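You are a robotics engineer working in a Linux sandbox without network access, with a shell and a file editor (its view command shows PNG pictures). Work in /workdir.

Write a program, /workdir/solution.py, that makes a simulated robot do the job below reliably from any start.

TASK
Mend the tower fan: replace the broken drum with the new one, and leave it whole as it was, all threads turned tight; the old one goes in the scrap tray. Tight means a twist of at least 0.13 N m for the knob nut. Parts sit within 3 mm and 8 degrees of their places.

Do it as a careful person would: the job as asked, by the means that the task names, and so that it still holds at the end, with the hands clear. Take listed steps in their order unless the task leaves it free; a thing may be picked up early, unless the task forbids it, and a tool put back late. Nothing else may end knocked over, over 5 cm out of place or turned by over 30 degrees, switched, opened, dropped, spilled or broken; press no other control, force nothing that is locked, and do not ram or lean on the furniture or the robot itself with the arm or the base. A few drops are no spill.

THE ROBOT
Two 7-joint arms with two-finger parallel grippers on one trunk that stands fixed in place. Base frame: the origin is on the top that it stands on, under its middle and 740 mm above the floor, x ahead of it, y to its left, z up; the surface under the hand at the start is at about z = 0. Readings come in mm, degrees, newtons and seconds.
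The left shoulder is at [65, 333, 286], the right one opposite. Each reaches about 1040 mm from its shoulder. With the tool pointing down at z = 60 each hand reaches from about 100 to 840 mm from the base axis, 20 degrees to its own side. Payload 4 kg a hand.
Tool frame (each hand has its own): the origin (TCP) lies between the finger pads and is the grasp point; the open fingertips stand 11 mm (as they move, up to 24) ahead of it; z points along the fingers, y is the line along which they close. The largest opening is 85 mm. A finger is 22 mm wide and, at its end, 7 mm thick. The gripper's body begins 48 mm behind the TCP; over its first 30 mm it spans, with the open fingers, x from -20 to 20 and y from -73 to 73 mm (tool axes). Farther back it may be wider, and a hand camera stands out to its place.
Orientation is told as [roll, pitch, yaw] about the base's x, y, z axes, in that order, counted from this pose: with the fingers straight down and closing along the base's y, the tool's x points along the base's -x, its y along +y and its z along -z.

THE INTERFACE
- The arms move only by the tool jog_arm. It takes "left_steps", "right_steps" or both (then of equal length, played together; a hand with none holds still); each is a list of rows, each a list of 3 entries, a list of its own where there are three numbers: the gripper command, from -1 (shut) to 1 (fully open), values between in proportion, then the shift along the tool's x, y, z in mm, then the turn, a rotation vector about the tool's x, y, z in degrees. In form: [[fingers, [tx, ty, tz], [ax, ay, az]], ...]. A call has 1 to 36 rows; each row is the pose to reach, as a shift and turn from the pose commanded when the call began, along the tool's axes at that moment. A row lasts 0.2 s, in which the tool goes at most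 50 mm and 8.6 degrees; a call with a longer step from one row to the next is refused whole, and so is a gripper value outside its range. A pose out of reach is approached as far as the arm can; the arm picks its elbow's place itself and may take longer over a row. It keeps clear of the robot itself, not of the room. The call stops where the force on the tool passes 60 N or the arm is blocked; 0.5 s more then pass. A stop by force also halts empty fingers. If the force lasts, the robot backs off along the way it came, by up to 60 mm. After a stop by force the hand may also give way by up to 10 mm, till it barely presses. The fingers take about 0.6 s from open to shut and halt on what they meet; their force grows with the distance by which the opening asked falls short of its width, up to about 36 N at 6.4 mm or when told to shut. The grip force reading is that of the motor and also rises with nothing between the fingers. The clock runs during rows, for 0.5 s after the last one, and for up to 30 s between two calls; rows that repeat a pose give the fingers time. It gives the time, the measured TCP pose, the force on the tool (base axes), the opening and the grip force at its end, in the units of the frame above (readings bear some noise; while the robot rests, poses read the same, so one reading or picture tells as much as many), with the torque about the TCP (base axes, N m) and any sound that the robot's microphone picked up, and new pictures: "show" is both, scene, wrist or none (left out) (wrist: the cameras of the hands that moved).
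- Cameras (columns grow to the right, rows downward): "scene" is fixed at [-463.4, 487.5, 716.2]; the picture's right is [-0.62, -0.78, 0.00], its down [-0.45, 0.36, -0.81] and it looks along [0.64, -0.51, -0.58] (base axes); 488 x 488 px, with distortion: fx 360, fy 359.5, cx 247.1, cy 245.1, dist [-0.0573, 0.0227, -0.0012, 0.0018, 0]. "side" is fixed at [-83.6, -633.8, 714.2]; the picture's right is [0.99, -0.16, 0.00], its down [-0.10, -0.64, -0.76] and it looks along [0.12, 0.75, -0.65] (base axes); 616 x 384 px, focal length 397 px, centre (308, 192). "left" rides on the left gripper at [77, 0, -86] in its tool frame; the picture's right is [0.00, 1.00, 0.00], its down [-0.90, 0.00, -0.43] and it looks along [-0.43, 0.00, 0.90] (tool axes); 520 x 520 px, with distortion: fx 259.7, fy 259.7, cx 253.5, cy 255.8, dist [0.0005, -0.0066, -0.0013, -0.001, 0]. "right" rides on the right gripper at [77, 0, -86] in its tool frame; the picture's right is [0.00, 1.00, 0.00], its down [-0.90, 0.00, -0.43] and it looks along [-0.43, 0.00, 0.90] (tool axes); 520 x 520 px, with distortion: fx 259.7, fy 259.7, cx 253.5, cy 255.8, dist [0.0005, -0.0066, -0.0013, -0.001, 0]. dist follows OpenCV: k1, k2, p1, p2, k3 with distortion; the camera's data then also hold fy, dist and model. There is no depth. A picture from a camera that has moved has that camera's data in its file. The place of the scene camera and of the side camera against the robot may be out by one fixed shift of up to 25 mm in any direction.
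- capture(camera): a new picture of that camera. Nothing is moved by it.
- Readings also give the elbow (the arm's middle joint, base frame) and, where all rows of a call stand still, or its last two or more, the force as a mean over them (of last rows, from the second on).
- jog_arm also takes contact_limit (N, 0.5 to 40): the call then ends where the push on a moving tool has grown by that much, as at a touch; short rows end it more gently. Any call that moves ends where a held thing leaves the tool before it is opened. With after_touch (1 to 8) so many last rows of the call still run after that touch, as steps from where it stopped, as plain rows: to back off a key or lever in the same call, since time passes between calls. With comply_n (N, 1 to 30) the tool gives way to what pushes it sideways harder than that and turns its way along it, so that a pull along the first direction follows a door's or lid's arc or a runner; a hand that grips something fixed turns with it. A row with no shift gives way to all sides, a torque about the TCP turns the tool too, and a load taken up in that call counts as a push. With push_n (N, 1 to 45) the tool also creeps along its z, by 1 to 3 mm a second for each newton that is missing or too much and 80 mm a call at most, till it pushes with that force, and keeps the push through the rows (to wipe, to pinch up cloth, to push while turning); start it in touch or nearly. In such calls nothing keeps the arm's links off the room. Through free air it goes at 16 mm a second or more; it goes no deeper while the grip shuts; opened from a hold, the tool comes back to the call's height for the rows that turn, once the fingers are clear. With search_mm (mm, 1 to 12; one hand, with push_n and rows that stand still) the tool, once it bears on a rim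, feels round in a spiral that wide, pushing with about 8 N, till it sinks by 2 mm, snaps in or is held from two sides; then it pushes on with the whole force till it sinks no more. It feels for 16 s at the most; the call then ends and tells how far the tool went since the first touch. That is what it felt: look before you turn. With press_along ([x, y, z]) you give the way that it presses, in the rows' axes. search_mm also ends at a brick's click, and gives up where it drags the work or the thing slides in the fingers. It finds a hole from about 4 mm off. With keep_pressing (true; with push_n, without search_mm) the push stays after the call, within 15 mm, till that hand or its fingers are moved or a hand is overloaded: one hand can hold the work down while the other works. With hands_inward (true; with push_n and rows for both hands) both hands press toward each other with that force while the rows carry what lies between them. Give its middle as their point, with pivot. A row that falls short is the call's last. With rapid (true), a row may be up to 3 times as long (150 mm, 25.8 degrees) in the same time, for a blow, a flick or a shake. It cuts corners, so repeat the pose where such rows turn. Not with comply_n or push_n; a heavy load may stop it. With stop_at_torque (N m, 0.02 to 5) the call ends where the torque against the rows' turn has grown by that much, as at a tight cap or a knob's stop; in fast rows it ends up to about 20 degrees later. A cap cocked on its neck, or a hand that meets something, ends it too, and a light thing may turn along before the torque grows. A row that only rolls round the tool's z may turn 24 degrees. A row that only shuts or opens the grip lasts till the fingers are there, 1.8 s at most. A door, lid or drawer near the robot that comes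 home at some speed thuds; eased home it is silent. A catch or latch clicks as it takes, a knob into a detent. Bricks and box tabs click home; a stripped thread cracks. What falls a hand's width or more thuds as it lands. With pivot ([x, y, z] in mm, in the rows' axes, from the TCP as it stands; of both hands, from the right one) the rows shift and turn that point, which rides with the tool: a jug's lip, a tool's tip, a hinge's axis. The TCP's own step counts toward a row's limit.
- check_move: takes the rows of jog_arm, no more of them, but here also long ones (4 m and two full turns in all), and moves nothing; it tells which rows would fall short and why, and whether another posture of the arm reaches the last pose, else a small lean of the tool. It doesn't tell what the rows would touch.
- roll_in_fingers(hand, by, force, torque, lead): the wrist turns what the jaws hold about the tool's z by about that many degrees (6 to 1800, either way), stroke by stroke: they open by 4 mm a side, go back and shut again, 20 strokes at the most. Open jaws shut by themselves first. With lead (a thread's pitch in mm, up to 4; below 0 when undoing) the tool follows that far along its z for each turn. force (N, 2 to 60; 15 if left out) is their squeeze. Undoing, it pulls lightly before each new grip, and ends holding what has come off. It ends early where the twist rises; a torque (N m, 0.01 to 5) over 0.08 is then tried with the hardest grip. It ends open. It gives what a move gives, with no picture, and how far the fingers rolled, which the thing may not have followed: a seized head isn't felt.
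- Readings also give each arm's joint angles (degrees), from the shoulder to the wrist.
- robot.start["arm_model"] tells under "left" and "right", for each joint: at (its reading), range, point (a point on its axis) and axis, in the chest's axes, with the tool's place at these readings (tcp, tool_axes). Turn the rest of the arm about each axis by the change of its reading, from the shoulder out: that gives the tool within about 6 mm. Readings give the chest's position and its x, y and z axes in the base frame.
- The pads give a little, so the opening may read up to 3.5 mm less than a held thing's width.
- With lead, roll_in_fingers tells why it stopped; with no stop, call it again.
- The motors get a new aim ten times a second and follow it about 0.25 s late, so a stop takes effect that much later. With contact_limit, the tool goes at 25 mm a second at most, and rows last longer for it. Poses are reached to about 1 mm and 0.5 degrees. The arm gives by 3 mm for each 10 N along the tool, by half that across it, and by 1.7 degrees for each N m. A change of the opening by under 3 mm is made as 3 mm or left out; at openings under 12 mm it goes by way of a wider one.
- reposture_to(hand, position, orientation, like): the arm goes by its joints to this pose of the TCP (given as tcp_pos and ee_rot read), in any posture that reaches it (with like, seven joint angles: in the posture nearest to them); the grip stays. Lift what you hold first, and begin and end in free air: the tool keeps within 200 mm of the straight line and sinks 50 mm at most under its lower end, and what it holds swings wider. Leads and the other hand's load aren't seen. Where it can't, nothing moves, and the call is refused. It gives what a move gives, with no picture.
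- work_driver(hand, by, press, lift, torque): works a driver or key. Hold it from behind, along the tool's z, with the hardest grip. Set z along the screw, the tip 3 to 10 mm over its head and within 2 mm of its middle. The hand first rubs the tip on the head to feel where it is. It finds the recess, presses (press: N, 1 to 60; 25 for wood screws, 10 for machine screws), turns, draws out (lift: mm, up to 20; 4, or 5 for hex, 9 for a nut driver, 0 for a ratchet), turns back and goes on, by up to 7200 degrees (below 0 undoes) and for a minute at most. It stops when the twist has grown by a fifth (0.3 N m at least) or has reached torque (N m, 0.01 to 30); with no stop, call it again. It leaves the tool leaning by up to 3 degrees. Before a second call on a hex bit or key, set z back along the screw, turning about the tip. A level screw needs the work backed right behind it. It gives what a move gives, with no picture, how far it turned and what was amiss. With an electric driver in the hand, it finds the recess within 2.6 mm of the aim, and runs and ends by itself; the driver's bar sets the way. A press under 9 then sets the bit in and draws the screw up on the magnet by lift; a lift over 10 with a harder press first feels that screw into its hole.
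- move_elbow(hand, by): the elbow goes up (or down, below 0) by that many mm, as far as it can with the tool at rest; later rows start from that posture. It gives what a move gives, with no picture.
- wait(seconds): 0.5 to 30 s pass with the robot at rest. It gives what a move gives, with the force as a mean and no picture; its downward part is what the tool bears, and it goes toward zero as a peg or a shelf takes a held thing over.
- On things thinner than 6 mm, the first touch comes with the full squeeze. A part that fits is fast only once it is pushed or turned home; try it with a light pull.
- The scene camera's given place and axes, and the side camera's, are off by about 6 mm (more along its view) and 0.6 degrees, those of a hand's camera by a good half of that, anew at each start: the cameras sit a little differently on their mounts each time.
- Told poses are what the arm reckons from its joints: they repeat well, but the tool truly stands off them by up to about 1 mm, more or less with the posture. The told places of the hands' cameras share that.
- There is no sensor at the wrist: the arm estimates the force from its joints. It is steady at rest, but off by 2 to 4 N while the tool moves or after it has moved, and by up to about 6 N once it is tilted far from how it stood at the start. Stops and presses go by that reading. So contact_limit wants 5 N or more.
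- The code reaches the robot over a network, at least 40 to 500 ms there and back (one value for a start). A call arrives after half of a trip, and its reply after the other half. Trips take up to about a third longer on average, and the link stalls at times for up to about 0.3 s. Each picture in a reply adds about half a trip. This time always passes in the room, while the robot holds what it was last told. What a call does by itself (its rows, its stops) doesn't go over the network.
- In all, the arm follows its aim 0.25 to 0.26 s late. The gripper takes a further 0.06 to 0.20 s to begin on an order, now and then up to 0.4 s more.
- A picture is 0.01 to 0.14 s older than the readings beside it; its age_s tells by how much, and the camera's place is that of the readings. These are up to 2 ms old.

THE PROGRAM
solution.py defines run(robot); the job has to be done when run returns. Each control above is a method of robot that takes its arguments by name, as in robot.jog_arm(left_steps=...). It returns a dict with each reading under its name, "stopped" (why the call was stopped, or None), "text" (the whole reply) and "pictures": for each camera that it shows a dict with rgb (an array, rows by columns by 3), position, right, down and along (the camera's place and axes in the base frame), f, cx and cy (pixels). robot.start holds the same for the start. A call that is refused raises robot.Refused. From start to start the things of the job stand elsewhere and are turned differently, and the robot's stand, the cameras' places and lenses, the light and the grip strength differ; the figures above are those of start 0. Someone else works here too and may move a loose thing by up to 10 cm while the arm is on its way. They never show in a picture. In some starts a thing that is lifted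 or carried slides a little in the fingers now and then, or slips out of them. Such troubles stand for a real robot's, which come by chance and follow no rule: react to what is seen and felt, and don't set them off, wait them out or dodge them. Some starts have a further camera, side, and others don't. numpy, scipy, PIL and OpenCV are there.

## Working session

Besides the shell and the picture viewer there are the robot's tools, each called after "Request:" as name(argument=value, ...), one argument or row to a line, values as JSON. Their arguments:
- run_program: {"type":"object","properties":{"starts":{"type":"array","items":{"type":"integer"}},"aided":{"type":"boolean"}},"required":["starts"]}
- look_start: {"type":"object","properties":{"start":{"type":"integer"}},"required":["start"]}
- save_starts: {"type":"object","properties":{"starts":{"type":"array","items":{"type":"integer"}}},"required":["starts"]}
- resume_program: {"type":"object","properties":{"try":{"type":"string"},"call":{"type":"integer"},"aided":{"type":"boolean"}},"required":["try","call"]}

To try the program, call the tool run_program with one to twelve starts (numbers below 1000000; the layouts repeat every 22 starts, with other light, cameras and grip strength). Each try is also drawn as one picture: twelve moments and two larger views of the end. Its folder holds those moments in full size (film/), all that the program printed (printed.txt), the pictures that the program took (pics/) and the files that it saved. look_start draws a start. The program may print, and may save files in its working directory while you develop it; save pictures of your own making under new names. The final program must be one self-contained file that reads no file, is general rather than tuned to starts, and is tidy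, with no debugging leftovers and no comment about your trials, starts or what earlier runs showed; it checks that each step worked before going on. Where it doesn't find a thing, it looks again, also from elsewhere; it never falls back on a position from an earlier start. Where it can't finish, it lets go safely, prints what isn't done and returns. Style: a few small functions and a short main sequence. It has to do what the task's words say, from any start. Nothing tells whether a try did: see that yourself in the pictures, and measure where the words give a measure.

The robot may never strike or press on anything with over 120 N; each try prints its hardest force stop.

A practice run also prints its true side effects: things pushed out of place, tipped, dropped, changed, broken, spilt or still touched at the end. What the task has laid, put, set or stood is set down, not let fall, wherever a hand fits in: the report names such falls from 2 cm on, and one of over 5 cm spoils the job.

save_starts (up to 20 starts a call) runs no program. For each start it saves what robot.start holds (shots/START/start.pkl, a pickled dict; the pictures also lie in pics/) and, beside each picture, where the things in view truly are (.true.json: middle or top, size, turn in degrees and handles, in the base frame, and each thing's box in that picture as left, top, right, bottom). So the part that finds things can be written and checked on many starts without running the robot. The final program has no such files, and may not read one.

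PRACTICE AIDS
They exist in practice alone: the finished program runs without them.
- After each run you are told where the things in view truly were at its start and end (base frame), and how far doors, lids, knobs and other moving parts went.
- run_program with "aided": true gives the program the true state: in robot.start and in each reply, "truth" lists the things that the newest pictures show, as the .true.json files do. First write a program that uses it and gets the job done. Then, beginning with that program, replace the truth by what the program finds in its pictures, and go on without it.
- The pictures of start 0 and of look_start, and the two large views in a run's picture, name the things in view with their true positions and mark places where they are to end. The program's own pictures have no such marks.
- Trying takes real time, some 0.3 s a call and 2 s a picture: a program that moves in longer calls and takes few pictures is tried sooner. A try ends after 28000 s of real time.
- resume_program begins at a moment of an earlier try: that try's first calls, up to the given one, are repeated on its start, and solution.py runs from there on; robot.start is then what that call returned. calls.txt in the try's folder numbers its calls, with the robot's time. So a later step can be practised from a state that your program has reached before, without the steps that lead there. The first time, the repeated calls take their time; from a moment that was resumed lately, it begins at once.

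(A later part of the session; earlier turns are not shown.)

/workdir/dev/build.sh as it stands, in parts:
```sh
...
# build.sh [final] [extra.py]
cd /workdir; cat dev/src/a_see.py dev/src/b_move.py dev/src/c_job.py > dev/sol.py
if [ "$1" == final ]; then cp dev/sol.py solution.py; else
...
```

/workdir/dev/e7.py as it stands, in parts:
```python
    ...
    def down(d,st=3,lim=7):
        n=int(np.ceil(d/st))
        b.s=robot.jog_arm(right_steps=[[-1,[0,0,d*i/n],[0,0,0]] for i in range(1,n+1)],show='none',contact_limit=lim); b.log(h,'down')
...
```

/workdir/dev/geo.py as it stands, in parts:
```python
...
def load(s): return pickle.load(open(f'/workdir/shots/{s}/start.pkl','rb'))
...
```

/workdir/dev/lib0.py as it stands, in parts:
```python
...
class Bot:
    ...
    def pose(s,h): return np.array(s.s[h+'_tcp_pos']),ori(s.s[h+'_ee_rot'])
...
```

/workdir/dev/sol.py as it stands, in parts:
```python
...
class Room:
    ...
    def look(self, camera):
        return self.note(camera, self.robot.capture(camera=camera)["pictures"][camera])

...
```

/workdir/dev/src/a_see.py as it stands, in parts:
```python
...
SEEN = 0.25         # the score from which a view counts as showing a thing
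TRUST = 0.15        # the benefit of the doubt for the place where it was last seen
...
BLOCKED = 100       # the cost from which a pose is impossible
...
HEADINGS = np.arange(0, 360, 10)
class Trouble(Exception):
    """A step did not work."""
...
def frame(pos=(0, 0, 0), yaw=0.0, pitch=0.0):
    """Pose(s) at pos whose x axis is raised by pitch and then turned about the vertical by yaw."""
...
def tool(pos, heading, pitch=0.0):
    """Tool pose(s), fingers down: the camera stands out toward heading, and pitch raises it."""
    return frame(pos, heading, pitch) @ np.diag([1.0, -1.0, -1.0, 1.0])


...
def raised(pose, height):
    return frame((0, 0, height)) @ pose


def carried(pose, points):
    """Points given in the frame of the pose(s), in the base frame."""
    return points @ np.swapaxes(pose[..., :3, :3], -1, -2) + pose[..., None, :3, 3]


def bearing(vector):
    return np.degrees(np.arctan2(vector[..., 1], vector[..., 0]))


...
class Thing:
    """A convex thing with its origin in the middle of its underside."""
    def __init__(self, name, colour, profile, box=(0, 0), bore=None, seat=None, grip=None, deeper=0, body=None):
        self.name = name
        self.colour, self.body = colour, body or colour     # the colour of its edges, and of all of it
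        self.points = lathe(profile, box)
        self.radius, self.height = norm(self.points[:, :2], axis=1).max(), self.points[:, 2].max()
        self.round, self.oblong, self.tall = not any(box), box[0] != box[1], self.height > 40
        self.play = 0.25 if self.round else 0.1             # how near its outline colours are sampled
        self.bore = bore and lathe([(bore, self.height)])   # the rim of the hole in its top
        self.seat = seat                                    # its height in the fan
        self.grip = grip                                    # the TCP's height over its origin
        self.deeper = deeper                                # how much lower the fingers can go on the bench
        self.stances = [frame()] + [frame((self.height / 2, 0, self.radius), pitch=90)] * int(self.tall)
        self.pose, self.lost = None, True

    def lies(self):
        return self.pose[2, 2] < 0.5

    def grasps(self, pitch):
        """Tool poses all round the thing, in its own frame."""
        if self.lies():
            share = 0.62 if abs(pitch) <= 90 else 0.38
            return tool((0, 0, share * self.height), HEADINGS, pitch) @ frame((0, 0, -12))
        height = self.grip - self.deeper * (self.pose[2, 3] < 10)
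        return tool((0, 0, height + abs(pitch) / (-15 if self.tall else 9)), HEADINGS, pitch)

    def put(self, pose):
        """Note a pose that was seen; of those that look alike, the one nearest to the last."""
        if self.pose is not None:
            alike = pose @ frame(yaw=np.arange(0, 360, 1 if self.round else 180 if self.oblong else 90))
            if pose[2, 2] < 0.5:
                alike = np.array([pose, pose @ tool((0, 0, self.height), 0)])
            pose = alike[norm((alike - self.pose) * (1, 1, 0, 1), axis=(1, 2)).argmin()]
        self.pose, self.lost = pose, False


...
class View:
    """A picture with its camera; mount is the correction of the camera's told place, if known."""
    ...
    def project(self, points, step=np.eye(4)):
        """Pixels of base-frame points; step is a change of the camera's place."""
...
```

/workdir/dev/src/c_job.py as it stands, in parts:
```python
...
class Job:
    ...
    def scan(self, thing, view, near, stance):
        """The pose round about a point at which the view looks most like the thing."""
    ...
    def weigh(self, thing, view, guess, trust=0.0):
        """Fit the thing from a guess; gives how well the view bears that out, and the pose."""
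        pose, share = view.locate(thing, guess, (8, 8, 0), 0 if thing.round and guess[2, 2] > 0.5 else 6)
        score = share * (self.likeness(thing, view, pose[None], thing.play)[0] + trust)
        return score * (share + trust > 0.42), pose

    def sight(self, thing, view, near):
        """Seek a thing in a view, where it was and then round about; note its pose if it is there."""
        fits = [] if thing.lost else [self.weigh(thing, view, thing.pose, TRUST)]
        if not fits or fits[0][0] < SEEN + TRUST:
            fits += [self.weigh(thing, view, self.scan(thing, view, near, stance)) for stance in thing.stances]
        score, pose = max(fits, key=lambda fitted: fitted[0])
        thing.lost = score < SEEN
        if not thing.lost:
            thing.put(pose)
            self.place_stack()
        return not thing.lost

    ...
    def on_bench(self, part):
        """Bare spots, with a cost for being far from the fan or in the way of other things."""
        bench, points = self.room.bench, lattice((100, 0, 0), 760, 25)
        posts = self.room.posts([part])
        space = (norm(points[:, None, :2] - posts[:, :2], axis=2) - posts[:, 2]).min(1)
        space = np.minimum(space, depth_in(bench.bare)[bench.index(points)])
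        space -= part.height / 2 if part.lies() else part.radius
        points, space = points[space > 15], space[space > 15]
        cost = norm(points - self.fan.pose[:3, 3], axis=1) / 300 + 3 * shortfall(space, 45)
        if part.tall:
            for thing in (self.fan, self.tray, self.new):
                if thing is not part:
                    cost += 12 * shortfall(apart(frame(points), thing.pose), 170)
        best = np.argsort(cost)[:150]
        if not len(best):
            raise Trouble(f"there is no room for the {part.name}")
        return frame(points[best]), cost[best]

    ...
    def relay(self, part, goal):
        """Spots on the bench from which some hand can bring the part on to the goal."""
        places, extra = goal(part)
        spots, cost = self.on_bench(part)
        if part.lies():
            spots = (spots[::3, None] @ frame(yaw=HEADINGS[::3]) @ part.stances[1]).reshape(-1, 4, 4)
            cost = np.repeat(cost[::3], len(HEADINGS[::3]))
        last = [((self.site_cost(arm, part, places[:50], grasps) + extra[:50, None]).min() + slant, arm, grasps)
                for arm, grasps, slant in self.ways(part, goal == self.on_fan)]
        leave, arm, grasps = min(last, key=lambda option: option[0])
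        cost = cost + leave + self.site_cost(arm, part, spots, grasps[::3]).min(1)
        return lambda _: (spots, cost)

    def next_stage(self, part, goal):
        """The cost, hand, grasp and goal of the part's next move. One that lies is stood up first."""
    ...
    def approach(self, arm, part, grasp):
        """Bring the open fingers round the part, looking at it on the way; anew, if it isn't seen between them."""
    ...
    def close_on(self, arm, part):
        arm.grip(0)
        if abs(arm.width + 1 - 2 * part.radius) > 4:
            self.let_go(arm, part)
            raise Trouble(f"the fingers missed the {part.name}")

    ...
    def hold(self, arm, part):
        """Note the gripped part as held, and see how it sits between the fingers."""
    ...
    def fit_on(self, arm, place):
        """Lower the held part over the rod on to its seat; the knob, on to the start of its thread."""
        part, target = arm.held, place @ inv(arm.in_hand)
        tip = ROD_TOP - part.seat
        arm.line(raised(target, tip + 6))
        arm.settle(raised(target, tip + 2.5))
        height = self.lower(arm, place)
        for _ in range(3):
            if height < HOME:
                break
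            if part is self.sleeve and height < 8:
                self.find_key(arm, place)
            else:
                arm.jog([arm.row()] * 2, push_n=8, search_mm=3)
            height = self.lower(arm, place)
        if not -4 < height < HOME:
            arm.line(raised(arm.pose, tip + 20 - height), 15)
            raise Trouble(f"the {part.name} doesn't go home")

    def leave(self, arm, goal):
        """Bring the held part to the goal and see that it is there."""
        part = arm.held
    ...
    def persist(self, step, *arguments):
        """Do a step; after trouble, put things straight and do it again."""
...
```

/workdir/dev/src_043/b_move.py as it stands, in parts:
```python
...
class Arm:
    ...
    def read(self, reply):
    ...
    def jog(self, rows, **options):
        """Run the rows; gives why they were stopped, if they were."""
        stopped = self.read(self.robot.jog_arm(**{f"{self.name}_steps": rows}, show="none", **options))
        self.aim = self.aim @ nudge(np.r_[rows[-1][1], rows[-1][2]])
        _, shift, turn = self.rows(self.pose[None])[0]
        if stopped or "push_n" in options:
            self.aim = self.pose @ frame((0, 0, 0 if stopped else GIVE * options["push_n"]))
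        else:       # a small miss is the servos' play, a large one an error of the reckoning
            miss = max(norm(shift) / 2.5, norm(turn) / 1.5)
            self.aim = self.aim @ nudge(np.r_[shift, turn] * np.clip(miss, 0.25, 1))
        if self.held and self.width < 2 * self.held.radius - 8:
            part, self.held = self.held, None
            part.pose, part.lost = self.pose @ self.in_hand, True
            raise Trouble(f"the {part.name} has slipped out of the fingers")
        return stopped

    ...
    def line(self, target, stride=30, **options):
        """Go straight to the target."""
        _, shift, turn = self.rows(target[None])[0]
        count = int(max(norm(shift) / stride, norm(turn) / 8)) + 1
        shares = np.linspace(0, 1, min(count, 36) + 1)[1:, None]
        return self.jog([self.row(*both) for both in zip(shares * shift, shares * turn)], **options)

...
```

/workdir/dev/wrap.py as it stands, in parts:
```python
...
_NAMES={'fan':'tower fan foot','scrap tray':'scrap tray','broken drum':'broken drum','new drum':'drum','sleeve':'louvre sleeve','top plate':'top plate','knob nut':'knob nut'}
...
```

Request:
run_program(
  starts=[162,163,164,165,166,167,168,169,170,171,172,173],
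)

```text
start 162: the program ran to its end; ended at 765 s after 405 calls; force stops 0; side effects: none; picture: runs/043_start162/film.png
truly, at the start (base frame, mm): tower fan foot middle [20.0, 174.0, 74.0], turned -26.0 degrees; drum middle [183.0, 160.0, 45.0], turned 169.0 degrees; louvre sleeve middle [20.0, 174.0, 75.0], turned -26.0 degrees; top plate middle [20.0, 174.0, 131.0], turned -26.0 degrees; knob nut middle [20.0, 174.0, 147.0], turned -26.0 degrees; scrap tray top [206.0, -147.0, 4.0], turned -76.0 degrees; tower fan leaflet middle [440.0, 206.0, 133.0], turned -109.0 degrees; scrap tray middle [206.0, -147.0, 14.0], turned -76.0 degrees; blower drum carton middle [500.0, -320.0, 55.0], turned -88.0 degrees
truly, at the end (base frame, mm): tower fan foot middle [20.0, 174.0, 74.0], turned -24.0 degrees; drum middle [20.0, 175.0, 76.0], turned -175.0 degrees; louvre sleeve middle [20.0, 174.0, 75.0], turned -23.0 degrees; top plate middle [20.0, 174.0, 131.0], turned 126.0 degrees; knob nut middle [20.0, 174.0, 147.0], turned 169.0 degrees; broken drum middle [218.0, -145.0, 49.0], turned -66.0 degrees; scrap tray top [206.0, -147.0, 4.0], turned -76.0 degrees; scrap tray middle [206.0, -147.0, 14.0], turned -76.0 degrees; blower drum carton middle [500.0, -320.0, 55.0], turned -88.0 degrees

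start 163: the program ran to its end; ended at 560 s after 304 calls; force stops 0; side effects: none; picture: runs/043_start163/film.png
truly, at the start (base frame, mm): tower fan foot middle [145.0, 55.0, 74.0], turned 73.0 degrees; drum middle [147.0, 165.0, 45.0], turned -61.0 degrees; louvre sleeve middle [145.0, 55.0, 75.0], turned 73.0 degrees; top plate middle [145.0, 55.0, 131.0], turned 73.0 degrees; knob nut middle [145.0, 55.0, 147.0], turned 73.0 degrees; broken drum middle [145.0, 55.0, 76.0], turned 73.0 degrees; scrap tray top [0.0, 172.0, 4.0], turned -87.0 degrees
truly, at the end (base frame, mm): tower fan foot middle [145.0, 56.0, 74.0], turned 66.0 degrees; drum middle [144.0, 55.0, 76.0], turned -76.0 degrees; louvre sleeve middle [145.0, 55.0, 75.0], turned 67.0 degrees; top plate middle [145.0, 55.0, 131.0], turned 137.0 degrees; knob nut middle [145.0, 56.0, 147.0], turned 20.0 degrees; broken drum middle [0.0, 173.0, 49.0], turned 94.0 degrees; scrap tray top [0.0, 172.0, 4.0], turned -87.0 degrees; scrap tray middle [0.0, 172.0, 14.0], turned -87.0 degrees

start 164: the program ran to its end; ended at 679 s after 364 calls; force stops 0; side effects: none; picture: runs/043_start164/film.png
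truly, at the start (base frame, mm): tower fan foot middle [192.0, -202.0, 74.0], turned -36.0 degrees; drum middle [227.0, -377.0, 45.0], turned 25.0 degrees; louvre sleeve middle [192.0, -202.0, 75.0], turned -36.0 degrees; top plate middle [192.0, -202.0, 131.0], turned -36.0 degrees; knob nut middle [192.0, -202.0, 147.0], turned -36.0 degrees; broken drum middle [192.0, -202.0, 76.0], turned -36.0 degrees; scrap tray top [33.0, -544.0, 4.0], turned -112.0 degrees; tower fan leaflet middle [510.0, -263.0, 133.0], turned -93.0 degrees; blower drum carton middle [500.0, -720.0, 55.0], turned -88.0 degrees
truly, at the end (base frame, mm): tower fan foot middle [192.0, -207.0, 74.0], turned -37.0 degrees; drum middle [192.0, -207.0, 76.0], turned -21.0 degrees; louvre sleeve middle [191.0, -207.0, 75.0], turned -39.0 degrees; top plate middle [192.0, -207.0, 131.0], turned 34.0 degrees; knob nut middle [192.0, -207.0, 147.0], turned -35.0 degrees; broken drum middle [30.0, -548.0, 49.0], turned -151.0 degrees; scrap tray top [33.0, -544.0, 4.0], turned -112.0 degrees; blower drum carton middle [500.0, -720.0, 55.0], turned -88.0 degrees; tower fan leaflet middle [510.0, -263.0, 133.0], turned -93.0 degrees; scrap tray middle [33.0, -544.0, 14.0], turned -112.0 degrees

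start 165: the program ran to its end; ended at 754 s after 399 calls; force stops 0; side effects: none; picture: runs/043_start165/film.png
truly, at the start (base frame, mm): tower fan foot middle [86.0, -91.0, 74.0], turned -30.0 degrees; drum middle [186.0, -181.0, 45.0], turned 158.0 degrees; louvre sleeve middle [86.0, -91.0, 75.0], turned -30.0 degrees; top plate middle [86.0, -91.0, 131.0], turned -30.0 degrees; knob nut middle [86.0, -91.0, 147.0], turned -30.0 degrees; scrap tray top [395.0, -453.0, 4.0], turned -16.0 degrees; scrap tray middle [395.0, -453.0, 14.0], turned -16.0 degrees; tower fan leaflet middle [230.0, 29.0, 133.0], turned -45.0 degrees
truly, at the end (base frame, mm): tower fan foot middle [85.0, -94.0, 74.0], turned -25.0 degrees; drum middle [86.0, -94.0, 76.0], turned 144.0 degrees; louvre sleeve middle [86.0, -94.0, 75.0], turned -23.0 degrees; top plate middle [85.0, -94.0, 131.0], turned -20.0 degrees; knob nut middle [85.0, -94.0, 147.0], turned -43.0 degrees; broken drum middle [396.0, -454.0, 49.0], turned -26.0 degrees; scrap tray top [395.0, -453.0, 4.0], turned -16.0 degrees; tower fan leaflet middle [230.0, 29.0, 133.0], turned -45.0 degrees; scrap tray middle [395.0, -453.0, 14.0], turned -16.0 degrees; blower drum carton middle [721.0, -297.0, 55.0], turned -43.0 degrees
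Trouble: the sleeve isn't where it was

start 166: the program ran to its end; ended at 713 s after 425 calls; force stops 0; side effects: none; picture: runs/043_start166/film.png
truly, at the start (base frame, mm): tower fan foot middle [202.0, 230.0, 74.0], turned -88.0 degrees; drum middle [91.0, 241.0, 45.0], turned -2.0 degrees; louvre sleeve middle [202.0, 230.0, 75.0], turned -88.0 degrees; top plate middle [202.0, 230.0, 131.0], turned -88.0 degrees; knob nut middle [202.0, 230.0, 147.0], turned -88.0 degrees; broken drum middle [202.0, 230.0, 76.0], turned -88.0 degrees; scrap tray top [181.0, -162.0, 4.0], turned -87.0 degrees; tower fan leaflet middle [464.0, 138.0, 133.0], turned -83.0 degrees; scrap tray middle [181.0, -162.0, 14.0], turned -87.0 degrees; blower drum carton middle [500.0, -320.0, 55.0], turned -88.0 degrees
truly, at the end (base frame, mm): tower fan foot middle [202.0, 233.0, 74.0], turned -85.0 degrees; drum middle [201.0, 233.0, 76.0], turned 3.0 degrees; louvre sleeve middle [202.0, 233.0, 75.0], turned -85.0 degrees; top plate middle [201.0, 233.0, 131.0], turned -23.0 degrees; knob nut middle [202.0, 233.0, 147.0], turned -146.0 degrees; broken drum middle [191.0, -134.0, 49.0], turned -69.0 degrees; scrap tray top [181.0, -162.0, 4.0], turned -87.0 degrees; scrap tray middle [181.0, -162.0, 14.0], turned -87.0 degrees
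Trouble: the knob nut isn't where it was

start 167: the program ran to its end; ended at 731 s after 332 calls; force stops 0; side effects: none; picture: runs/043_start167/film.png
truly, at the start (base frame, mm): tower fan foot middle [321.0, -248.0, 74.0], turned -28.0 degrees; drum middle [187.0, -312.0, 45.0], turned 82.0 degrees; louvre sleeve middle [321.0, -248.0, 75.0], turned -28.0 degrees; top plate middle [321.0, -248.0, 131.0], turned -28.0 degrees; knob nut middle [321.0, -248.0, 147.0], turned -28.0 degrees; broken drum middle [321.0, -248.0, 76.0], turned -28.0 degrees; scrap tray top [260.0, -516.0, 4.0], turned -142.0 degrees; tower fan leaflet middle [520.0, -195.0, 133.0], turned -89.0 degrees; blower drum carton middle [500.0, -720.0, 55.0], turned -88.0 degrees; scrap tray middle [260.0, -516.0, 14.0], turned -142.0 degrees
truly, at the end (base frame, mm): tower fan foot middle [321.0, -250.0, 74.0], turned -33.0 degrees; drum middle [322.0, -250.0, 76.0], turned 100.0 degrees; louvre sleeve middle [322.0, -250.0, 75.0], turned -33.0 degrees; top plate middle [322.0, -250.0, 131.0], turned -4.0 degrees; knob nut middle [321.0, -250.0, 147.0], turned -33.0 degrees; broken drum middle [260.0, -516.0, 49.0], turned -142.0 degrees; scrap tray top [260.0, -516.0, 4.0], turned -142.0 degrees; tower fan leaflet middle [520.0, -195.0, 133.0], turned -89.0 degrees

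start 168: the program ran to its end; ended at 609 s after 329 calls; force stops 0; side effects: none; picture: runs/043_start168/film.png
truly, at the start (base frame, mm): tower fan foot middle [218.0, -180.0, 74.0], turned -155.0 degrees; drum middle [184.0, -336.0, 45.0], turned -39.0 degrees; louvre sleeve middle [218.0, -180.0, 75.0], turned -155.0 degrees; top plate middle [218.0, -180.0, 131.0], turned -155.0 degrees; knob nut middle [218.0, -180.0, 147.0], turned -155.0 degrees; broken drum middle [218.0, -180.0, 76.0], turned -155.0 degrees; scrap tray top [147.0, -603.0, 4.0], turned -61.0 degrees; tower fan leaflet middle [420.0, -341.0, 133.0], turned -87.0 degrees; blower drum carton middle [500.0, -720.0, 55.0], turned -88.0 degrees; scrap tray middle [147.0, -603.0, 14.0], turned -61.0 degrees
truly, at the end (base frame, mm): tower fan foot middle [219.0, -182.0, 74.0], turned -159.0 degrees; drum middle [219.0, -182.0, 76.0], turned -38.0 degrees; louvre sleeve middle [219.0, -182.0, 75.0], turned -158.0 degrees; top plate middle [218.0, -182.0, 131.0], turned -93.0 degrees; knob nut middle [219.0, -182.0, 147.0], turned -160.0 degrees; broken drum middle [148.0, -601.0, 49.0], turned 51.0 degrees; scrap tray top [147.0, -603.0, 4.0], turned -61.0 degrees; scrap tray middle [147.0, -603.0, 14.0], turned -61.0 degrees; tower fan leaflet middle [420.0, -341.0, 133.0], turned -87.0 degrees

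start 169: the program ran to its end; ended at 609 s after 324 calls; force stops 0; side effects: none; picture: runs/043_start169/film.png
truly, at the start (base frame, mm): tower fan foot middle [231.0, 73.0, 74.0], turned -95.0 degrees; drum middle [86.0, 120.0, 45.0], turned 171.0 degrees; louvre sleeve middle [231.0, 73.0, 75.0], turned -95.0 degrees; top plate middle [231.0, 73.0, 131.0], turned -95.0 degrees; knob nut middle [231.0, 73.0, 147.0], turned -95.0 degrees; broken drum middle [231.0, 73.0, 76.0], turned -95.0 degrees; scrap tray top [50.0, -163.0, 4.0], turned -84.0 degrees; tower fan leaflet middle [414.0, 306.0, 133.0], turned -90.0 degrees; blower drum carton middle [450.0, -270.0, 55.0], turned -88.0 degrees
truly, at the end (base frame, mm): tower fan foot middle [231.0, 75.0, 74.0], turned -99.0 degrees; drum middle [232.0, 75.0, 76.0], turned 152.0 degrees; louvre sleeve middle [232.0, 74.0, 75.0], turned -98.0 degrees; top plate middle [232.0, 74.0, 131.0], turned -33.0 degrees; knob nut middle [231.0, 75.0, 147.0], turned -110.0 degrees; broken drum middle [48.0, -163.0, 49.0], turned -123.0 degrees; scrap tray top [50.0, -163.0, 4.0], turned -84.0 degrees; tower fan leaflet middle [414.0, 306.0, 133.0], turned -90.0 degrees; blower drum carton middle [450.0, -270.0, 55.0], turned -88.0 degrees; scrap tray middle [50.0, -163.0, 14.0], turned -84.0 degrees

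start 170: the program ran to its end; ended at 596 s after 302 calls; force stops 0; side effects: none; picture: runs/043_start170/film.png
truly, at the start (base frame, mm): tower fan foot middle [214.0, 76.0, 74.0], turned -106.0 degrees; drum middle [95.0, 201.0, 45.0], turned -176.0 degrees; louvre sleeve middle [214.0, 76.0, 75.0], turned -106.0 degrees; top plate middle [214.0, 76.0, 131.0], turned -106.0 degrees; knob nut middle [214.0, 76.0, 147.0], turned -106.0 degrees; broken drum middle [214.0, 76.0, 76.0], turned -106.0 degrees; scrap tray top [205.0, -119.0, 4.0], turned 133.0 degrees; tower fan leaflet middle [522.0, 94.0, 133.0], turned -89.0 degrees; scrap tray middle [205.0, -119.0, 14.0], turned 133.0 degrees; blower drum carton middle [500.0, -320.0, 55.0], turned -88.0 degrees
truly, at the end (base frame, mm): tower fan foot middle [215.0, 75.0, 74.0], turned -106.0 degrees; drum middle [215.0, 76.0, 76.0], turned 169.0 degrees; louvre sleeve middle [216.0, 75.0, 75.0], turned -105.0 degrees; top plate middle [216.0, 75.0, 131.0], turned -41.0 degrees; knob nut middle [215.0, 75.0, 147.0], turned -117.0 degrees; broken drum middle [206.0, -119.0, 49.0], turned -117.0 degrees; scrap tray top [205.0, -119.0, 4.0], turned 133.0 degrees; blower drum carton middle [500.0, -320.0, 55.0], turned -88.0 degrees; tower fan leaflet middle [522.0, 94.0, 133.0], turned -89.0 degrees; scrap tray middle [205.0, -119.0, 14.0], turned 133.0 degrees

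start 171: the program ran to its end; ended at 830 s after 578 calls; force stops 0; side effects: none; picture: runs/043_start171/film.png
truly, at the start (base frame, mm): tower fan foot middle [226.0, 71.0, 74.0], turned -96.0 degrees; drum middle [72.0, 221.0, 45.0], turned -9.0 degrees; louvre sleeve middle [226.0, 71.0, 75.0], turned -96.0 degrees; top plate middle [226.0, 71.0, 131.0], turned -96.0 degrees; knob nut middle [226.0, 71.0, 147.0], turned -96.0 degrees; broken drum middle [226.0, 71.0, 76.0], turned -96.0 degrees; scrap tray top [112.0, -158.0, 4.0], turned -61.0 degrees; tower fan leaflet middle [420.0, 230.0, 133.0], turned -97.0 degrees; blower drum carton middle [500.0, -320.0, 55.0], turned -88.0 degrees
truly, at the end (base frame, mm): tower fan foot middle [227.0, 70.0, 74.0], turned -99.0 degrees; drum middle [227.0, 69.0, 76.0], turned -17.0 degrees; louvre sleeve middle [228.0, 70.0, 75.0], turned -100.0 degrees; top plate middle [228.0, 70.0, 131.0], turned -99.0 degrees; knob nut middle [223.0, 244.0, 16.0], turned 10.0 degrees; broken drum middle [114.0, -161.0, 49.0], turned -142.0 degrees; scrap tray top [112.0, -158.0, 4.0], turned -61.0 degrees; blower drum carton middle [500.0, -320.0, 55.0], turned -88.0 degrees
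Trouble: the knob nut has slipped out of the fingers
Trouble: the knob nut is not to be found
Trouble: the knob nut is not to be found
Trouble: the fingers missed the knob nut
Trouble: the knob nut isn't where it was
Trouble: the knob nut is not to be found
Trouble: the knob nut is not to be found
Trouble: the knob nut is not to be found
Trouble: the knob nut is not to be found
Trouble: the knob nut is not to be found
Trouble: the knob nut is not to be found
Not done: screw the knob nut tight, check the scrap tray

start 172: the program ran to its end; ended at 678 s after 412 calls; force stops 0; side effects: none; picture: runs/043_start172/film.png
truly, at the start (base frame, mm): tower fan foot middle [121.0, 190.0, 74.0], turned -73.0 degrees; drum middle [237.0, -66.0, 45.0], turned -129.0 degrees; louvre sleeve middle [121.0, 190.0, 75.0], turned -73.0 degrees; top plate middle [121.0, 190.0, 131.0], turned -73.0 degrees; knob nut middle [121.0, 190.0, 147.0], turned -73.0 degrees; broken drum middle [121.0, 190.0, 76.0], turned -73.0 degrees; scrap tray top [66.0, -174.0, 4.0], turned -93.0 degrees; tower fan leaflet middle [488.0, 170.0, 133.0], turned -89.0 degrees
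truly, at the end (base frame, mm): tower fan foot middle [121.0, 190.0, 74.0], turned -78.0 degrees; drum middle [121.0, 190.0, 76.0], turned -108.0 degrees; louvre sleeve middle [121.0, 189.0, 75.0], turned -77.0 degrees; top plate middle [121.0, 189.0, 131.0], turned -32.0 degrees; knob nut middle [121.0, 190.0, 147.0], turned 122.0 degrees; broken drum middle [68.0, -173.0, 49.0], turned -72.0 degrees; scrap tray top [66.0, -174.0, 4.0], turned -93.0 degrees; tower fan leaflet middle [488.0, 170.0, 133.0], turned -89.0 degrees; blower drum carton middle [500.0, -320.0, 55.0], turned -88.0 degrees; scrap tray middle [66.0, -174.0, 14.0], turned -93.0 degrees

start 173: the program ran to its end; ended at 638 s after 351 calls; force stops 0; side effects: none; picture: runs/043_start173/film.png
truly, at the start (base frame, mm): tower fan foot middle [107.0, 136.0, 74.0], turned -80.0 degrees; drum middle [156.0, 35.0, 45.0], turned -92.0 degrees; louvre sleeve middle [107.0, 136.0, 75.0], turned -80.0 degrees; top plate middle [107.0, 136.0, 131.0], turned -80.0 degrees; knob nut middle [107.0, 136.0, 147.0], turned -80.0 degrees; scrap tray top [148.0, -104.0, 4.0], turned -73.0 degrees; tower fan leaflet middle [418.0, 215.0, 133.0], turned -102.0 degrees; scrap tray middle [148.0, -104.0, 14.0], turned -73.0 degrees; blower drum carton middle [500.0, -320.0, 55.0], turned -88.0 degrees
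truly, at the end (base frame, mm): tower fan foot middle [107.0, 140.0, 74.0], turned -74.0 degrees; drum middle [108.0, 141.0, 76.0], turned -86.0 degrees; louvre sleeve middle [108.0, 141.0, 75.0], turned -73.0 degrees; top plate middle [107.0, 141.0, 131.0], turned -13.0 degrees; knob nut middle [107.0, 140.0, 147.0], turned -45.0 degrees; broken drum middle [147.0, -104.0, 49.0], turned -83.0 degrees; scrap tray top [148.0, -104.0, 4.0], turned -73.0 degrees; scrap tray middle [148.0, -104.0, 14.0], turned -73.0 degrees; blower drum carton middle [500.0, -320.0, 55.0], turned -88.0 degrees; tower fan leaflet middle [418.0, 215.0, 133.0], turned -102.0 degrees
```

View /workdir/runs/043_start171/film.png

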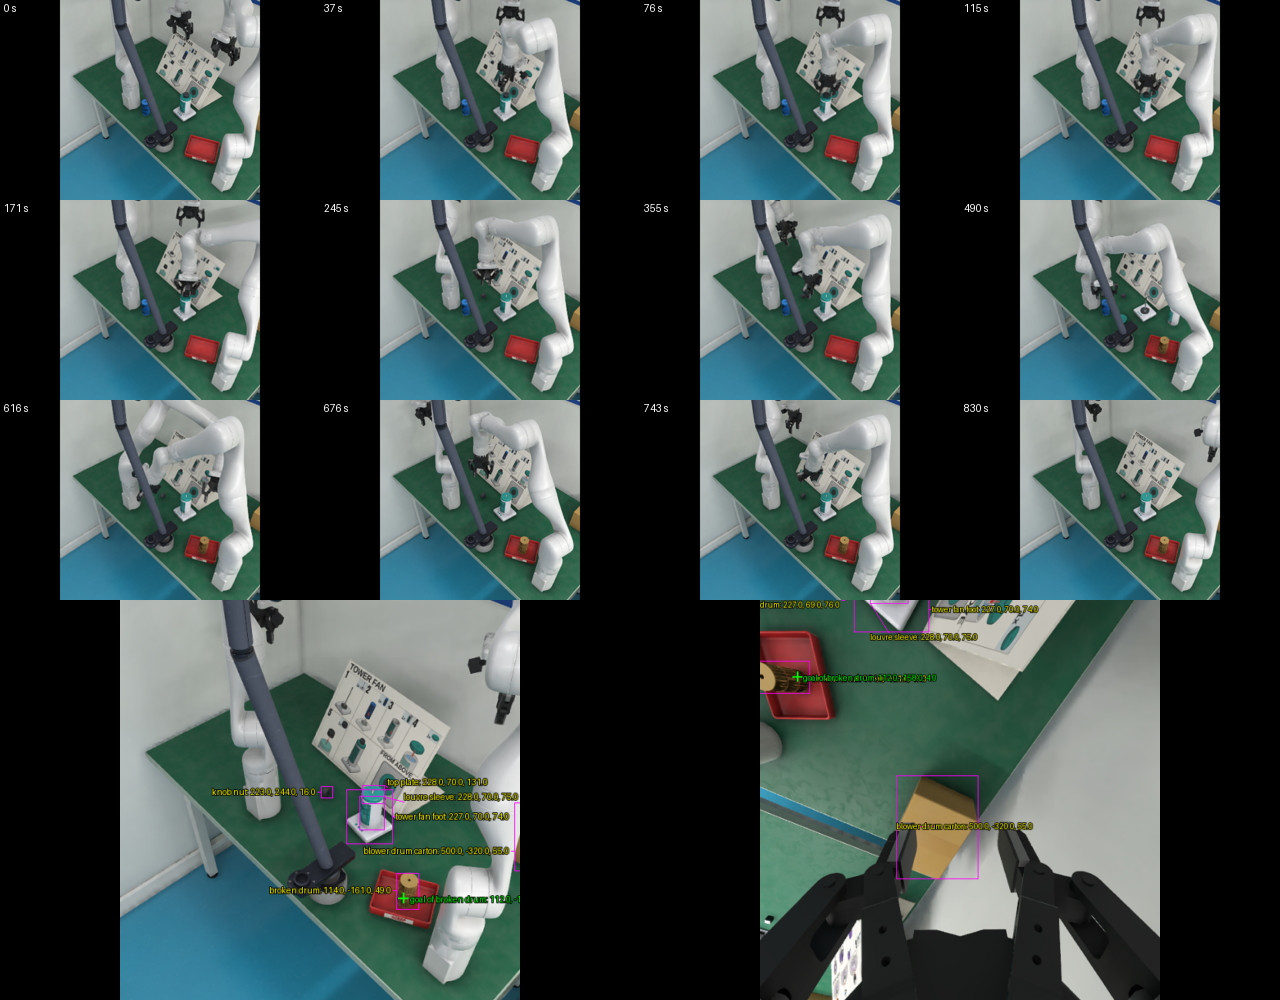

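```bash
cd /workdir
ls runs/043_start171/pics/*.png | sed 's/.*\///; s/.png//' | tr '\n' ' ' | cut -c1-1500; cat dev/x_drop3.py; cat dev/x_lie.py | head -40
```

```text
000_left 000_right 000_scene 000_side 004_right 008_left 012_right 018_right 022_right 026_right 031_right 035_right 039_right 142_right 143_right 145_right 150_scene 151_right 152_left 153_side 159_right 163_right 166_left 169_right 173_right 176_right 179_right 184_right 186_scene 187_right 188_left 189_side 192_right 195_right 198_left 205_right 208_right 211_right 215_right 218_left 220_scene 221_right 222_left 223_side 226_right 229_right 232_right 237_right 240_right 243_right 246_left 250_right 253_right 257_right 259_right 263_right 269_right 272_right 276_right 278_right 283_right 288_right 291_right 295_right 298_right 302_right 307_right 316_left 320_left 322_left 327_left 333_left 344_right 349_right 351_right 355_right 361_right 364_right 371_right 373_right 377_right 383_right 386_right 391_right 393_right 397_right 403_right 406_right 410_right 412_right 416_right 424_right 426_scene 427_right 428_left 429_side 432_right 435_right 438_right 441_left 444_right 447_right 453_left 461_right 462_scene 463_right 464_left 465_side 468_right 471_right 475_left 478_right 482_left 485_right 490_right 497_right 498_scene 499_right 500_left 501_side 504_right 507_right 511_right 514_left 517_right 521_right 524_right 528_right 529_scene 530_right 531_left 532_side 535_right 538_left 541_right 544_right 547_right 550_right 553_left 556_right 558_scene 559_right 560_left 561_side 564_right 567_right 570_right 573_right 579_left 582_right 585_right 588_right 591_scene 592_ri


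# practice only: the whole job, letting go of one part once in mid-carry
_jog = Arm.jog; _D = {}
def _dropjog(self, rows, **o):
    if not _D:
        rng = np.random.default_rng(int(abs(self.robot.start["right_tcp_pos"][0] * 10 + self.robot.start["left_tcp_pos"][1] * 10)))
        _D.update(rng=rng, name="knob nut", skip=0, done=False)
        _D["skip"] = rng.integers(2) * (_D["name"] in ("sleeve", "top plate", "knob nut"))
    if not _D["done"] and self.held and self.held.name == _D["name"] and not o and len(rows) > 3 and norm(rows[-1][1][:2]) > 60:
        _D["skip"] -= 1
        if _D["skip"] < 0:
            _D["done"] = True; k = _D["rng"].integers(1, len(rows) - 1); part = self.held; self.held = None
            rows = rows[:k] + [[(2 * part.radius + 5) / 42.5 - 1, r[1], r[2]] for r in rows[k:k + 2]]
            print("drop", part.name, (self.aim @ nudge(np.r_[rows[k][1], rows[k][2]]) @ self.in_hand)[:3, 3].round())
            _jog(self, rows); self.held = part; rows = [self.row()]
    return _jog(self, rows, **o)
Arm.jog = _dropjog


def run(robot):
    f = robot._r; T = f.j; rng = f.rng
    job = Job(robot)
    for arm in job.room.arms: job.room.get_ready(arm)
    job.choose_worker = lambda: None; job.station = frame(); job.worker = job.room.arms[0]; job.calibrate = lambda: None
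    job.persist(job.take_stock, job.room.first_views)
    part = job.new
    while True:
        a, c = T.fan.pose[:3, 3], [T.new, T.tray][rng.integers(2)].pose[:3, 3]; p = a + (c - a) * rng.random() + np.r_[rng.normal(0, 60, 2), 0]; p[2] = 0
        pose = frame(p, rng.uniform(0, 360)) @ part.stances[1]; pts = carried(pose, lathe([(20.8 + 22, z) for z in (-10, 30, 60, 100)]))
        posts = T.room.posts()[:6]
        if (norm(pts[:, None, :2] - posts[:, :2], axis=2) < posts[:, 2]).any(): continue
        if any((abs(carried(inv(P), pts)[:, :2]) < h).all(1).any() for P, h in [(T.fan.pose, (48, 48)), (T.tray.pose, (75, 60))] + [(P, z[:2] / 2) for P, z in f.boxes]): continue
        if cv2.pointPolygonTest(cv2.boxPoints(f.rect), tuple(map(float, p[:2])), True) > 60: break
    T.new.pose = pose; part.pose = frame(pose[:3, 3] + np.r_[rng.normal(0, 10, 2), 50]); part.lost = True; print(p[:2].round())
    try:
        job.persist(job.take_stock); job.persist(job.bring, part, job.on_bench)
    except Trouble as e: print("gave up")
    print("STOOD" if T.new.pose[2, 2] > .99 and not any(a.got for a in f.arms.values()) else "LIES")
```

```bash
cd /workdir; cat > dev/t30.py <<'E'
# crops round a base-frame point in the hand pictures of a run: t30 DIR x y z from to out
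import sys,glob,json,cv2,numpy as np
sys.path.insert(0,'dev'); import sol
d=sys.argv[1]; p=np.array(list(map(float,sys.argv[2:5]))); a,b=int(sys.argv[5]),int(sys.argv[6]); ims=[]
for f in sorted(glob.glob(d+'/pics/*_[lr]*.json')):
    n=int(f.split('/')[-1][:3])
    if not a<=n<=b: continue
    c=json.load(open(f)); im=cv2.imread(f[:-4]+'png'); R=np.c_[c['right'],c['down'],c['along']]; q=(p-c['position'])@R
    u,v=q[:2]/q[2]*260+(254,256)
    if q[2]>0 and 20<u<500 and 20<v<400:
        h=260*45/q[2]; M=np.float32([[80/h,0,80-u*80/h],[0,80/h,80-v*80/h]]); o=cv2.warpAffine(im,M,(160,160),flags=cv2.INTER_CUBIC)
        cv2.putText(o,'%d d%d'%(n,q[2]),(2,12),0,0.4,(0,255,255),1); ims.append(o)
ims=ims[:32]
while len(ims)%8: ims.append(ims[0]*0)
cv2.imwrite(sys.argv[7],np.vstack([np.hstack(ims[i:i+8]) for i in range(0,len(ims),8)]))
E
python3 dev/t30.py runs/043_start171 223 244 16 140 600 /tmp/m.png
```

```text
(no output)
```

View /tmp/m.png

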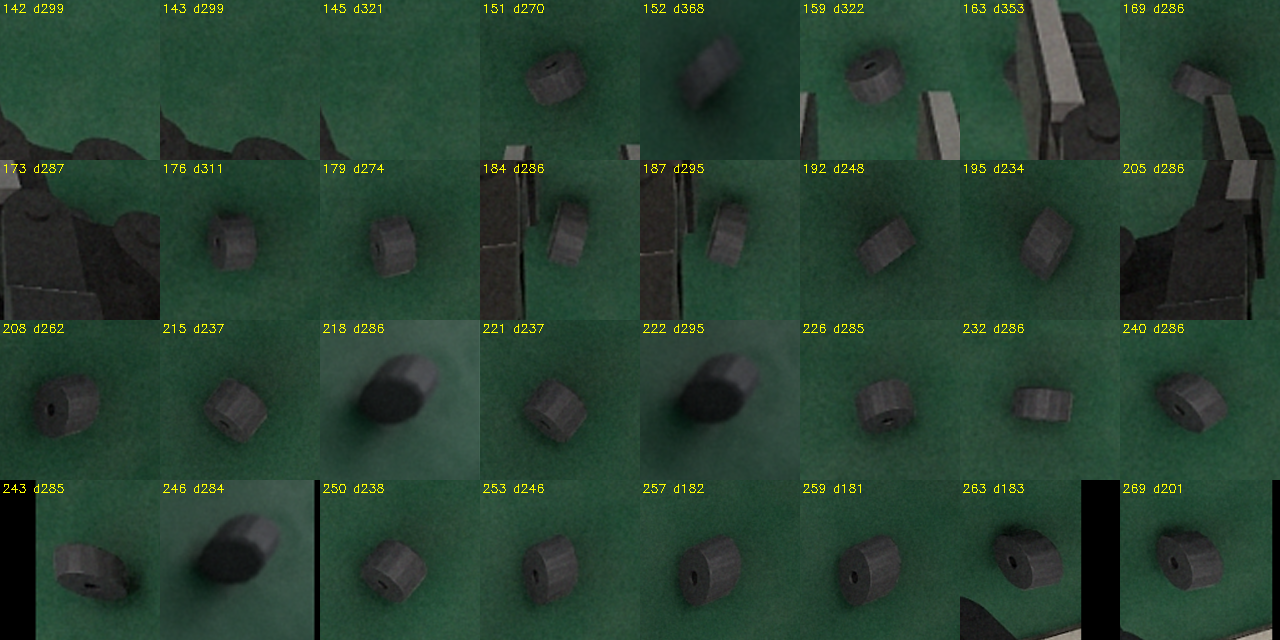

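```bash
cd /workdir; python3 - <<'E'
def sub(p,pairs):
    s=open(p).read()
    for old,new in pairs:
        assert s.count(old)==1,old; s=s.replace(old,new)
    open(p,'w').write(s)
sub('dev/src/a_see.py',[
('''        self.stances = [frame()] + [frame((self.height / 2, 0, self.radius), pitch=90)] * int(self.tall)
        self.pose, self.lost = None, True

    def lies(self):
        return self.pose[2, 2] < 0.5
''','''        self.on_side = frame((self.height / 2, 0, self.radius), pitch=90)
        self.upended = tool((0, 0, self.height), 0)
        self.pose, self.lost, self.dropped = None, True, False

    def stances(self):
        return [frame(), self.on_side] if self.tall or self.dropped else [frame()]

    def lies(self):
        """Whether it is on its side or upside down."""
        return self.pose[2, 2] < 0.5
'''),
('''            share = 0.62 if abs(pitch) <= 90 else 0.38
            return tool((0, 0, share * self.height), HEADINGS, pitch) @ frame((0, 0, -12))
''','''            height, back = (0.62 * self.height, 12) if self.tall else (15.5, 21.5 - 0.35 * self.radius)
            height = height if abs(pitch) <= 90 else self.height - height
            return tool((0, 0, height), HEADINGS, pitch) @ frame((0, 0, -back))
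'''),
('''pose @ tool((0, 0, self.height), 0)])''','''pose @ self.upended])'''),
])
sub('dev/src/b_move.py',[
('''            part.pose, part.lost = self.pose @ self.in_hand, True
''','''            part.pose, part.lost, part.dropped = self.pose @ self.in_hand, True, True
''')])
sub('dev/src/c_job.py',[
('for stance in thing.stances]','for stance in thing.stances()]'),
('''        space -= part.height / 2 if part.lies() else part.radius
''','''        space -= max(part.radius, part.height / 2 * part.lies())
'''),
('@ part.stances[1]).reshape','@ part.on_side).reshape'),
('''            arm.line(raised(arm.pose, tip + 20 - height), 15)
            raise''','''            arm.line(raised(arm.pose, tip + 20 - height), 15)
            if part.dropped and 0 < height < 8:     # so far it goes if it has landed upside down
                self.leave(arm, self.on_bench)
                part.pose = part.pose @ part.upended
            raise'''),
])
E
sed -i 's/\.stances\[1\]/.on_side/g' dev/fake.py dev/x_lie.py; grep -n "stances" dev/fake.py dev/src/*.py; dev/build.sh
cat > dev/t31.py <<'E'
# offline: sight of a dropped knob in a run's hand pictures
import sys,glob,json,cv2,numpy as np
sys.path.insert(0,'dev'); from sol import *
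d=sys.argv[1]; p=np.array(list(map(float,sys.argv[2:5]))); a,b=int(sys.argv[5]),int(sys.argv[6])
class J(Job):
    def __init__(s):
        s.fan=Thing("fan","white",[(2,0),(8,22)],box=(40,40)); s.stack=[]; s.undone=0
        s.knob=Thing("knob nut","dark",[(15.6,0),(15.6,15.5),(14.2,17)],seat=138,grip=27.5)
for f in sorted(glob.glob(d+'/pics/*_[lr]*.json')):
    n=int(f.split('/')[-1][:3])
    if not a<=n<=b: continue
    c=json.load(open(f)); c['rgb']=cv2.imread(f[:-4]+'png')[...,::-1].copy()
    for k,v in (('f','fx'),): 
        if k not in c: c[k]=c[v]
    v=View(c); u=v.project(p[None])[0]
    if not(20<u[0]<500 and 20<u[1]<400): continue
    j=J(); k=j.knob; k.dropped=True
    fits=[j.weigh(k,v,j.scan(k,v,p+(30,-20,0),st)) for st in k.stances()]
    print(f.split('/')[-1][:9],'d%d'%norm(p-c['position']),*['| %.2f %s az %.0f'%(s,carried(P,np.array([[0,0,8.5]]))[0].round(),bearing(P[:3,2])%180) for s,P in fits])
E
python3 dev/t31.py runs/043_start171 223 244 16 148 270
```

```text
dev/src/a_see.py:118:    def stances(self):
dev/src/c_job.py:60:            fits += [self.weigh(thing, view, self.scan(thing, view, near, stance)) for stance in thing.stances()]
1254 dev/sol.py
151_right d270 | 0.00 [225. 241.   8.] az 0 | 0.68 [224. 241.  16.] az 75
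152_left. d483 | 0.00 [221. 243.   8.] az 0 | 0.58 [223. 237.  16.] az 74
159_right d324 | 0.00 [226. 243.   8.] az 0 | 0.68 [223. 240.  16.] az 74
163_right d367 | 0.00 [187. 253.   8.] az 0 | 0.00 [268. 161.  16.] az 50
169_right d288 | 0.00 [226. 247.   8.] az 0 | 0.32 [225. 241.  16.] az 73
173_right d321 | 0.00 [248. 288.   8.] az 0 | 0.00 [150. 219.  16.] az 165
176_right d336 | 0.00 [227. 242.   8.] az 0 | 0.50 [225. 242.  16.] az 75
179_right d303 | 0.00 [228. 239.   8.] az 0 | 0.62 [225. 239.  16.] az 77
184_right d318 | 0.00 [218. 235.   8.] az 0 | 0.73 [226. 239.  16.] az 72
187_right d325 | 0.00 [218. 235.   8.] az 0 | 0.64 [228. 240.  16.] az 74
192_right d280 | 0.00 [222. 243.   8.] az 0 | 0.34 [226. 241.  16.] az 72
195_right d286 | 0.00 [217. 234.   8.] az 0 | 0.68 [222. 239.  16.] az 75
205_right d312 | 0.00 [186. 279.   8.] az 0 | 0.00 [180. 288.  16.] az 168
208_right d350 | 0.59 [226. 243.   8.] az 0 | 0.30 [222. 231.  16.] az 27
215_right d298 | 0.00 [225. 236.   8.] az 0 | 0.67 [224. 241.  16.] az 74
218_left. d420 | 0.18 [223. 236.   8.] az 0 | 0.17 [227. 242.  16.] az 3
221_right d298 | 0.00 [226. 240.   8.] az 0 | 0.76 [224. 239.  16.] az 77
222_left. d426 | 0.11 [223. 236.   8.] az 0 | 0.43 [225. 239.  16.] az 71
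226_right d311 | 0.00 [224. 239.   8.] az 0 | 0.77 [224. 239.  16.] az 75
232_right d298 | 0.00 [228. 247.   8.] az 0 | 0.00 [225. 241.  16.] az 81
240_right d360 | 0.43 [226. 244.   8.] az 0 | 0.57 [225. 242.  16.] az 69
243_right d415 | 0.57 [221. 244.   8.] az 0 | 0.81 [225. 237.  16.] az 73
246_left. d419 | 0.18 [222. 236.   8.] az 0 | 0.00 [231. 236.  16.] az 149
250_right d312 | 0.00 [227. 240.   8.] az 0 | 0.86 [224. 238.  16.] az 77
253_right d319 | 0.00 [226. 234.   8.] az 0 | 0.72 [225. 234.  16.] az 69
257_right d258 | 0.15 [227. 235.   8.] az 0 | 0.89 [224. 237.  16.] az 75
259_right d258 | 0.14 [226. 234.   8.] az 0 | 0.83 [224. 238.  16.] az 75
263_right d251 | 0.36 [227. 240.   8.] az 0 | 0.32 [225. 244.  16.] az 14
269_right d264 | 0.54 [230. 243.   8.] az 0 | 0.38 [225. 243.  16.] az 14
```

```bash
cd /workdir; python3 - <<'E'
p='dev/src/c_job.py'; s=open(p).read()
old='''        if not fits or fits[0][0] < SEEN + TRUST:
'''
new='''        if not fits or fits[0][0] < SEEN + TRUST or thing.dropped:
'''
assert old in s; open(p,'w').write(s.replace(old,new))
E
cat > dev/x_flip.py <<'E'


# practice only: upset parts on the bench with the robot itself, forget them, then go on with the job
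_scrap = Job.scrap; _F = {}
def _one_stage(job, part):
    cost, arm, grasp, stage = job.next_stage(part, job.on_bench)
    if cost >= BLOCKED: raise Trouble("sabotage: no plan")
    job.approach(arm, part, grasp); job.close_on(arm, part); job.hold(arm, part)
    arm.line(raised(arm.pose, 50), 15); job.leave(arm, stage)
def _sabotage(job):
    if not _F:
        _F["on"] = 1; k = int(abs(job.room.robot.start["right_tcp_pos"][0] * 10 + job.room.robot.start["left_tcp_pos"][1] * 10)) % 3
        for part, stages in ([(job.knob, 1)], [(job.plate, 2)], [(job.knob, 2), (job.sleeve, 2)])[k]:
            part.pose, part.dropped = part.pose @ part.upended, True
            try:
                if stages == 1: job.persist(_one_stage, job, part)
                else: job.persist(job.bring, part, job.on_bench)
            except Trouble: print("sabotage gave up")
            job.room.look(job.worker.name); T = _T["truth"].get(_NAMES[part.name], {})
            print("upset", part.name, "tilt", T.get("tilt"), "at call", _T["n"])
            part.pose, part.lost = frame(part.pose[:3, 3] + (15, -10, 60)), True
        job.persist(job.take_stock)
    return _scrap(job)
Job.scrap = _sabotage
E
dev/build.sh dev/x_flip.py
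```

```text
1254 dev/sol.py
```

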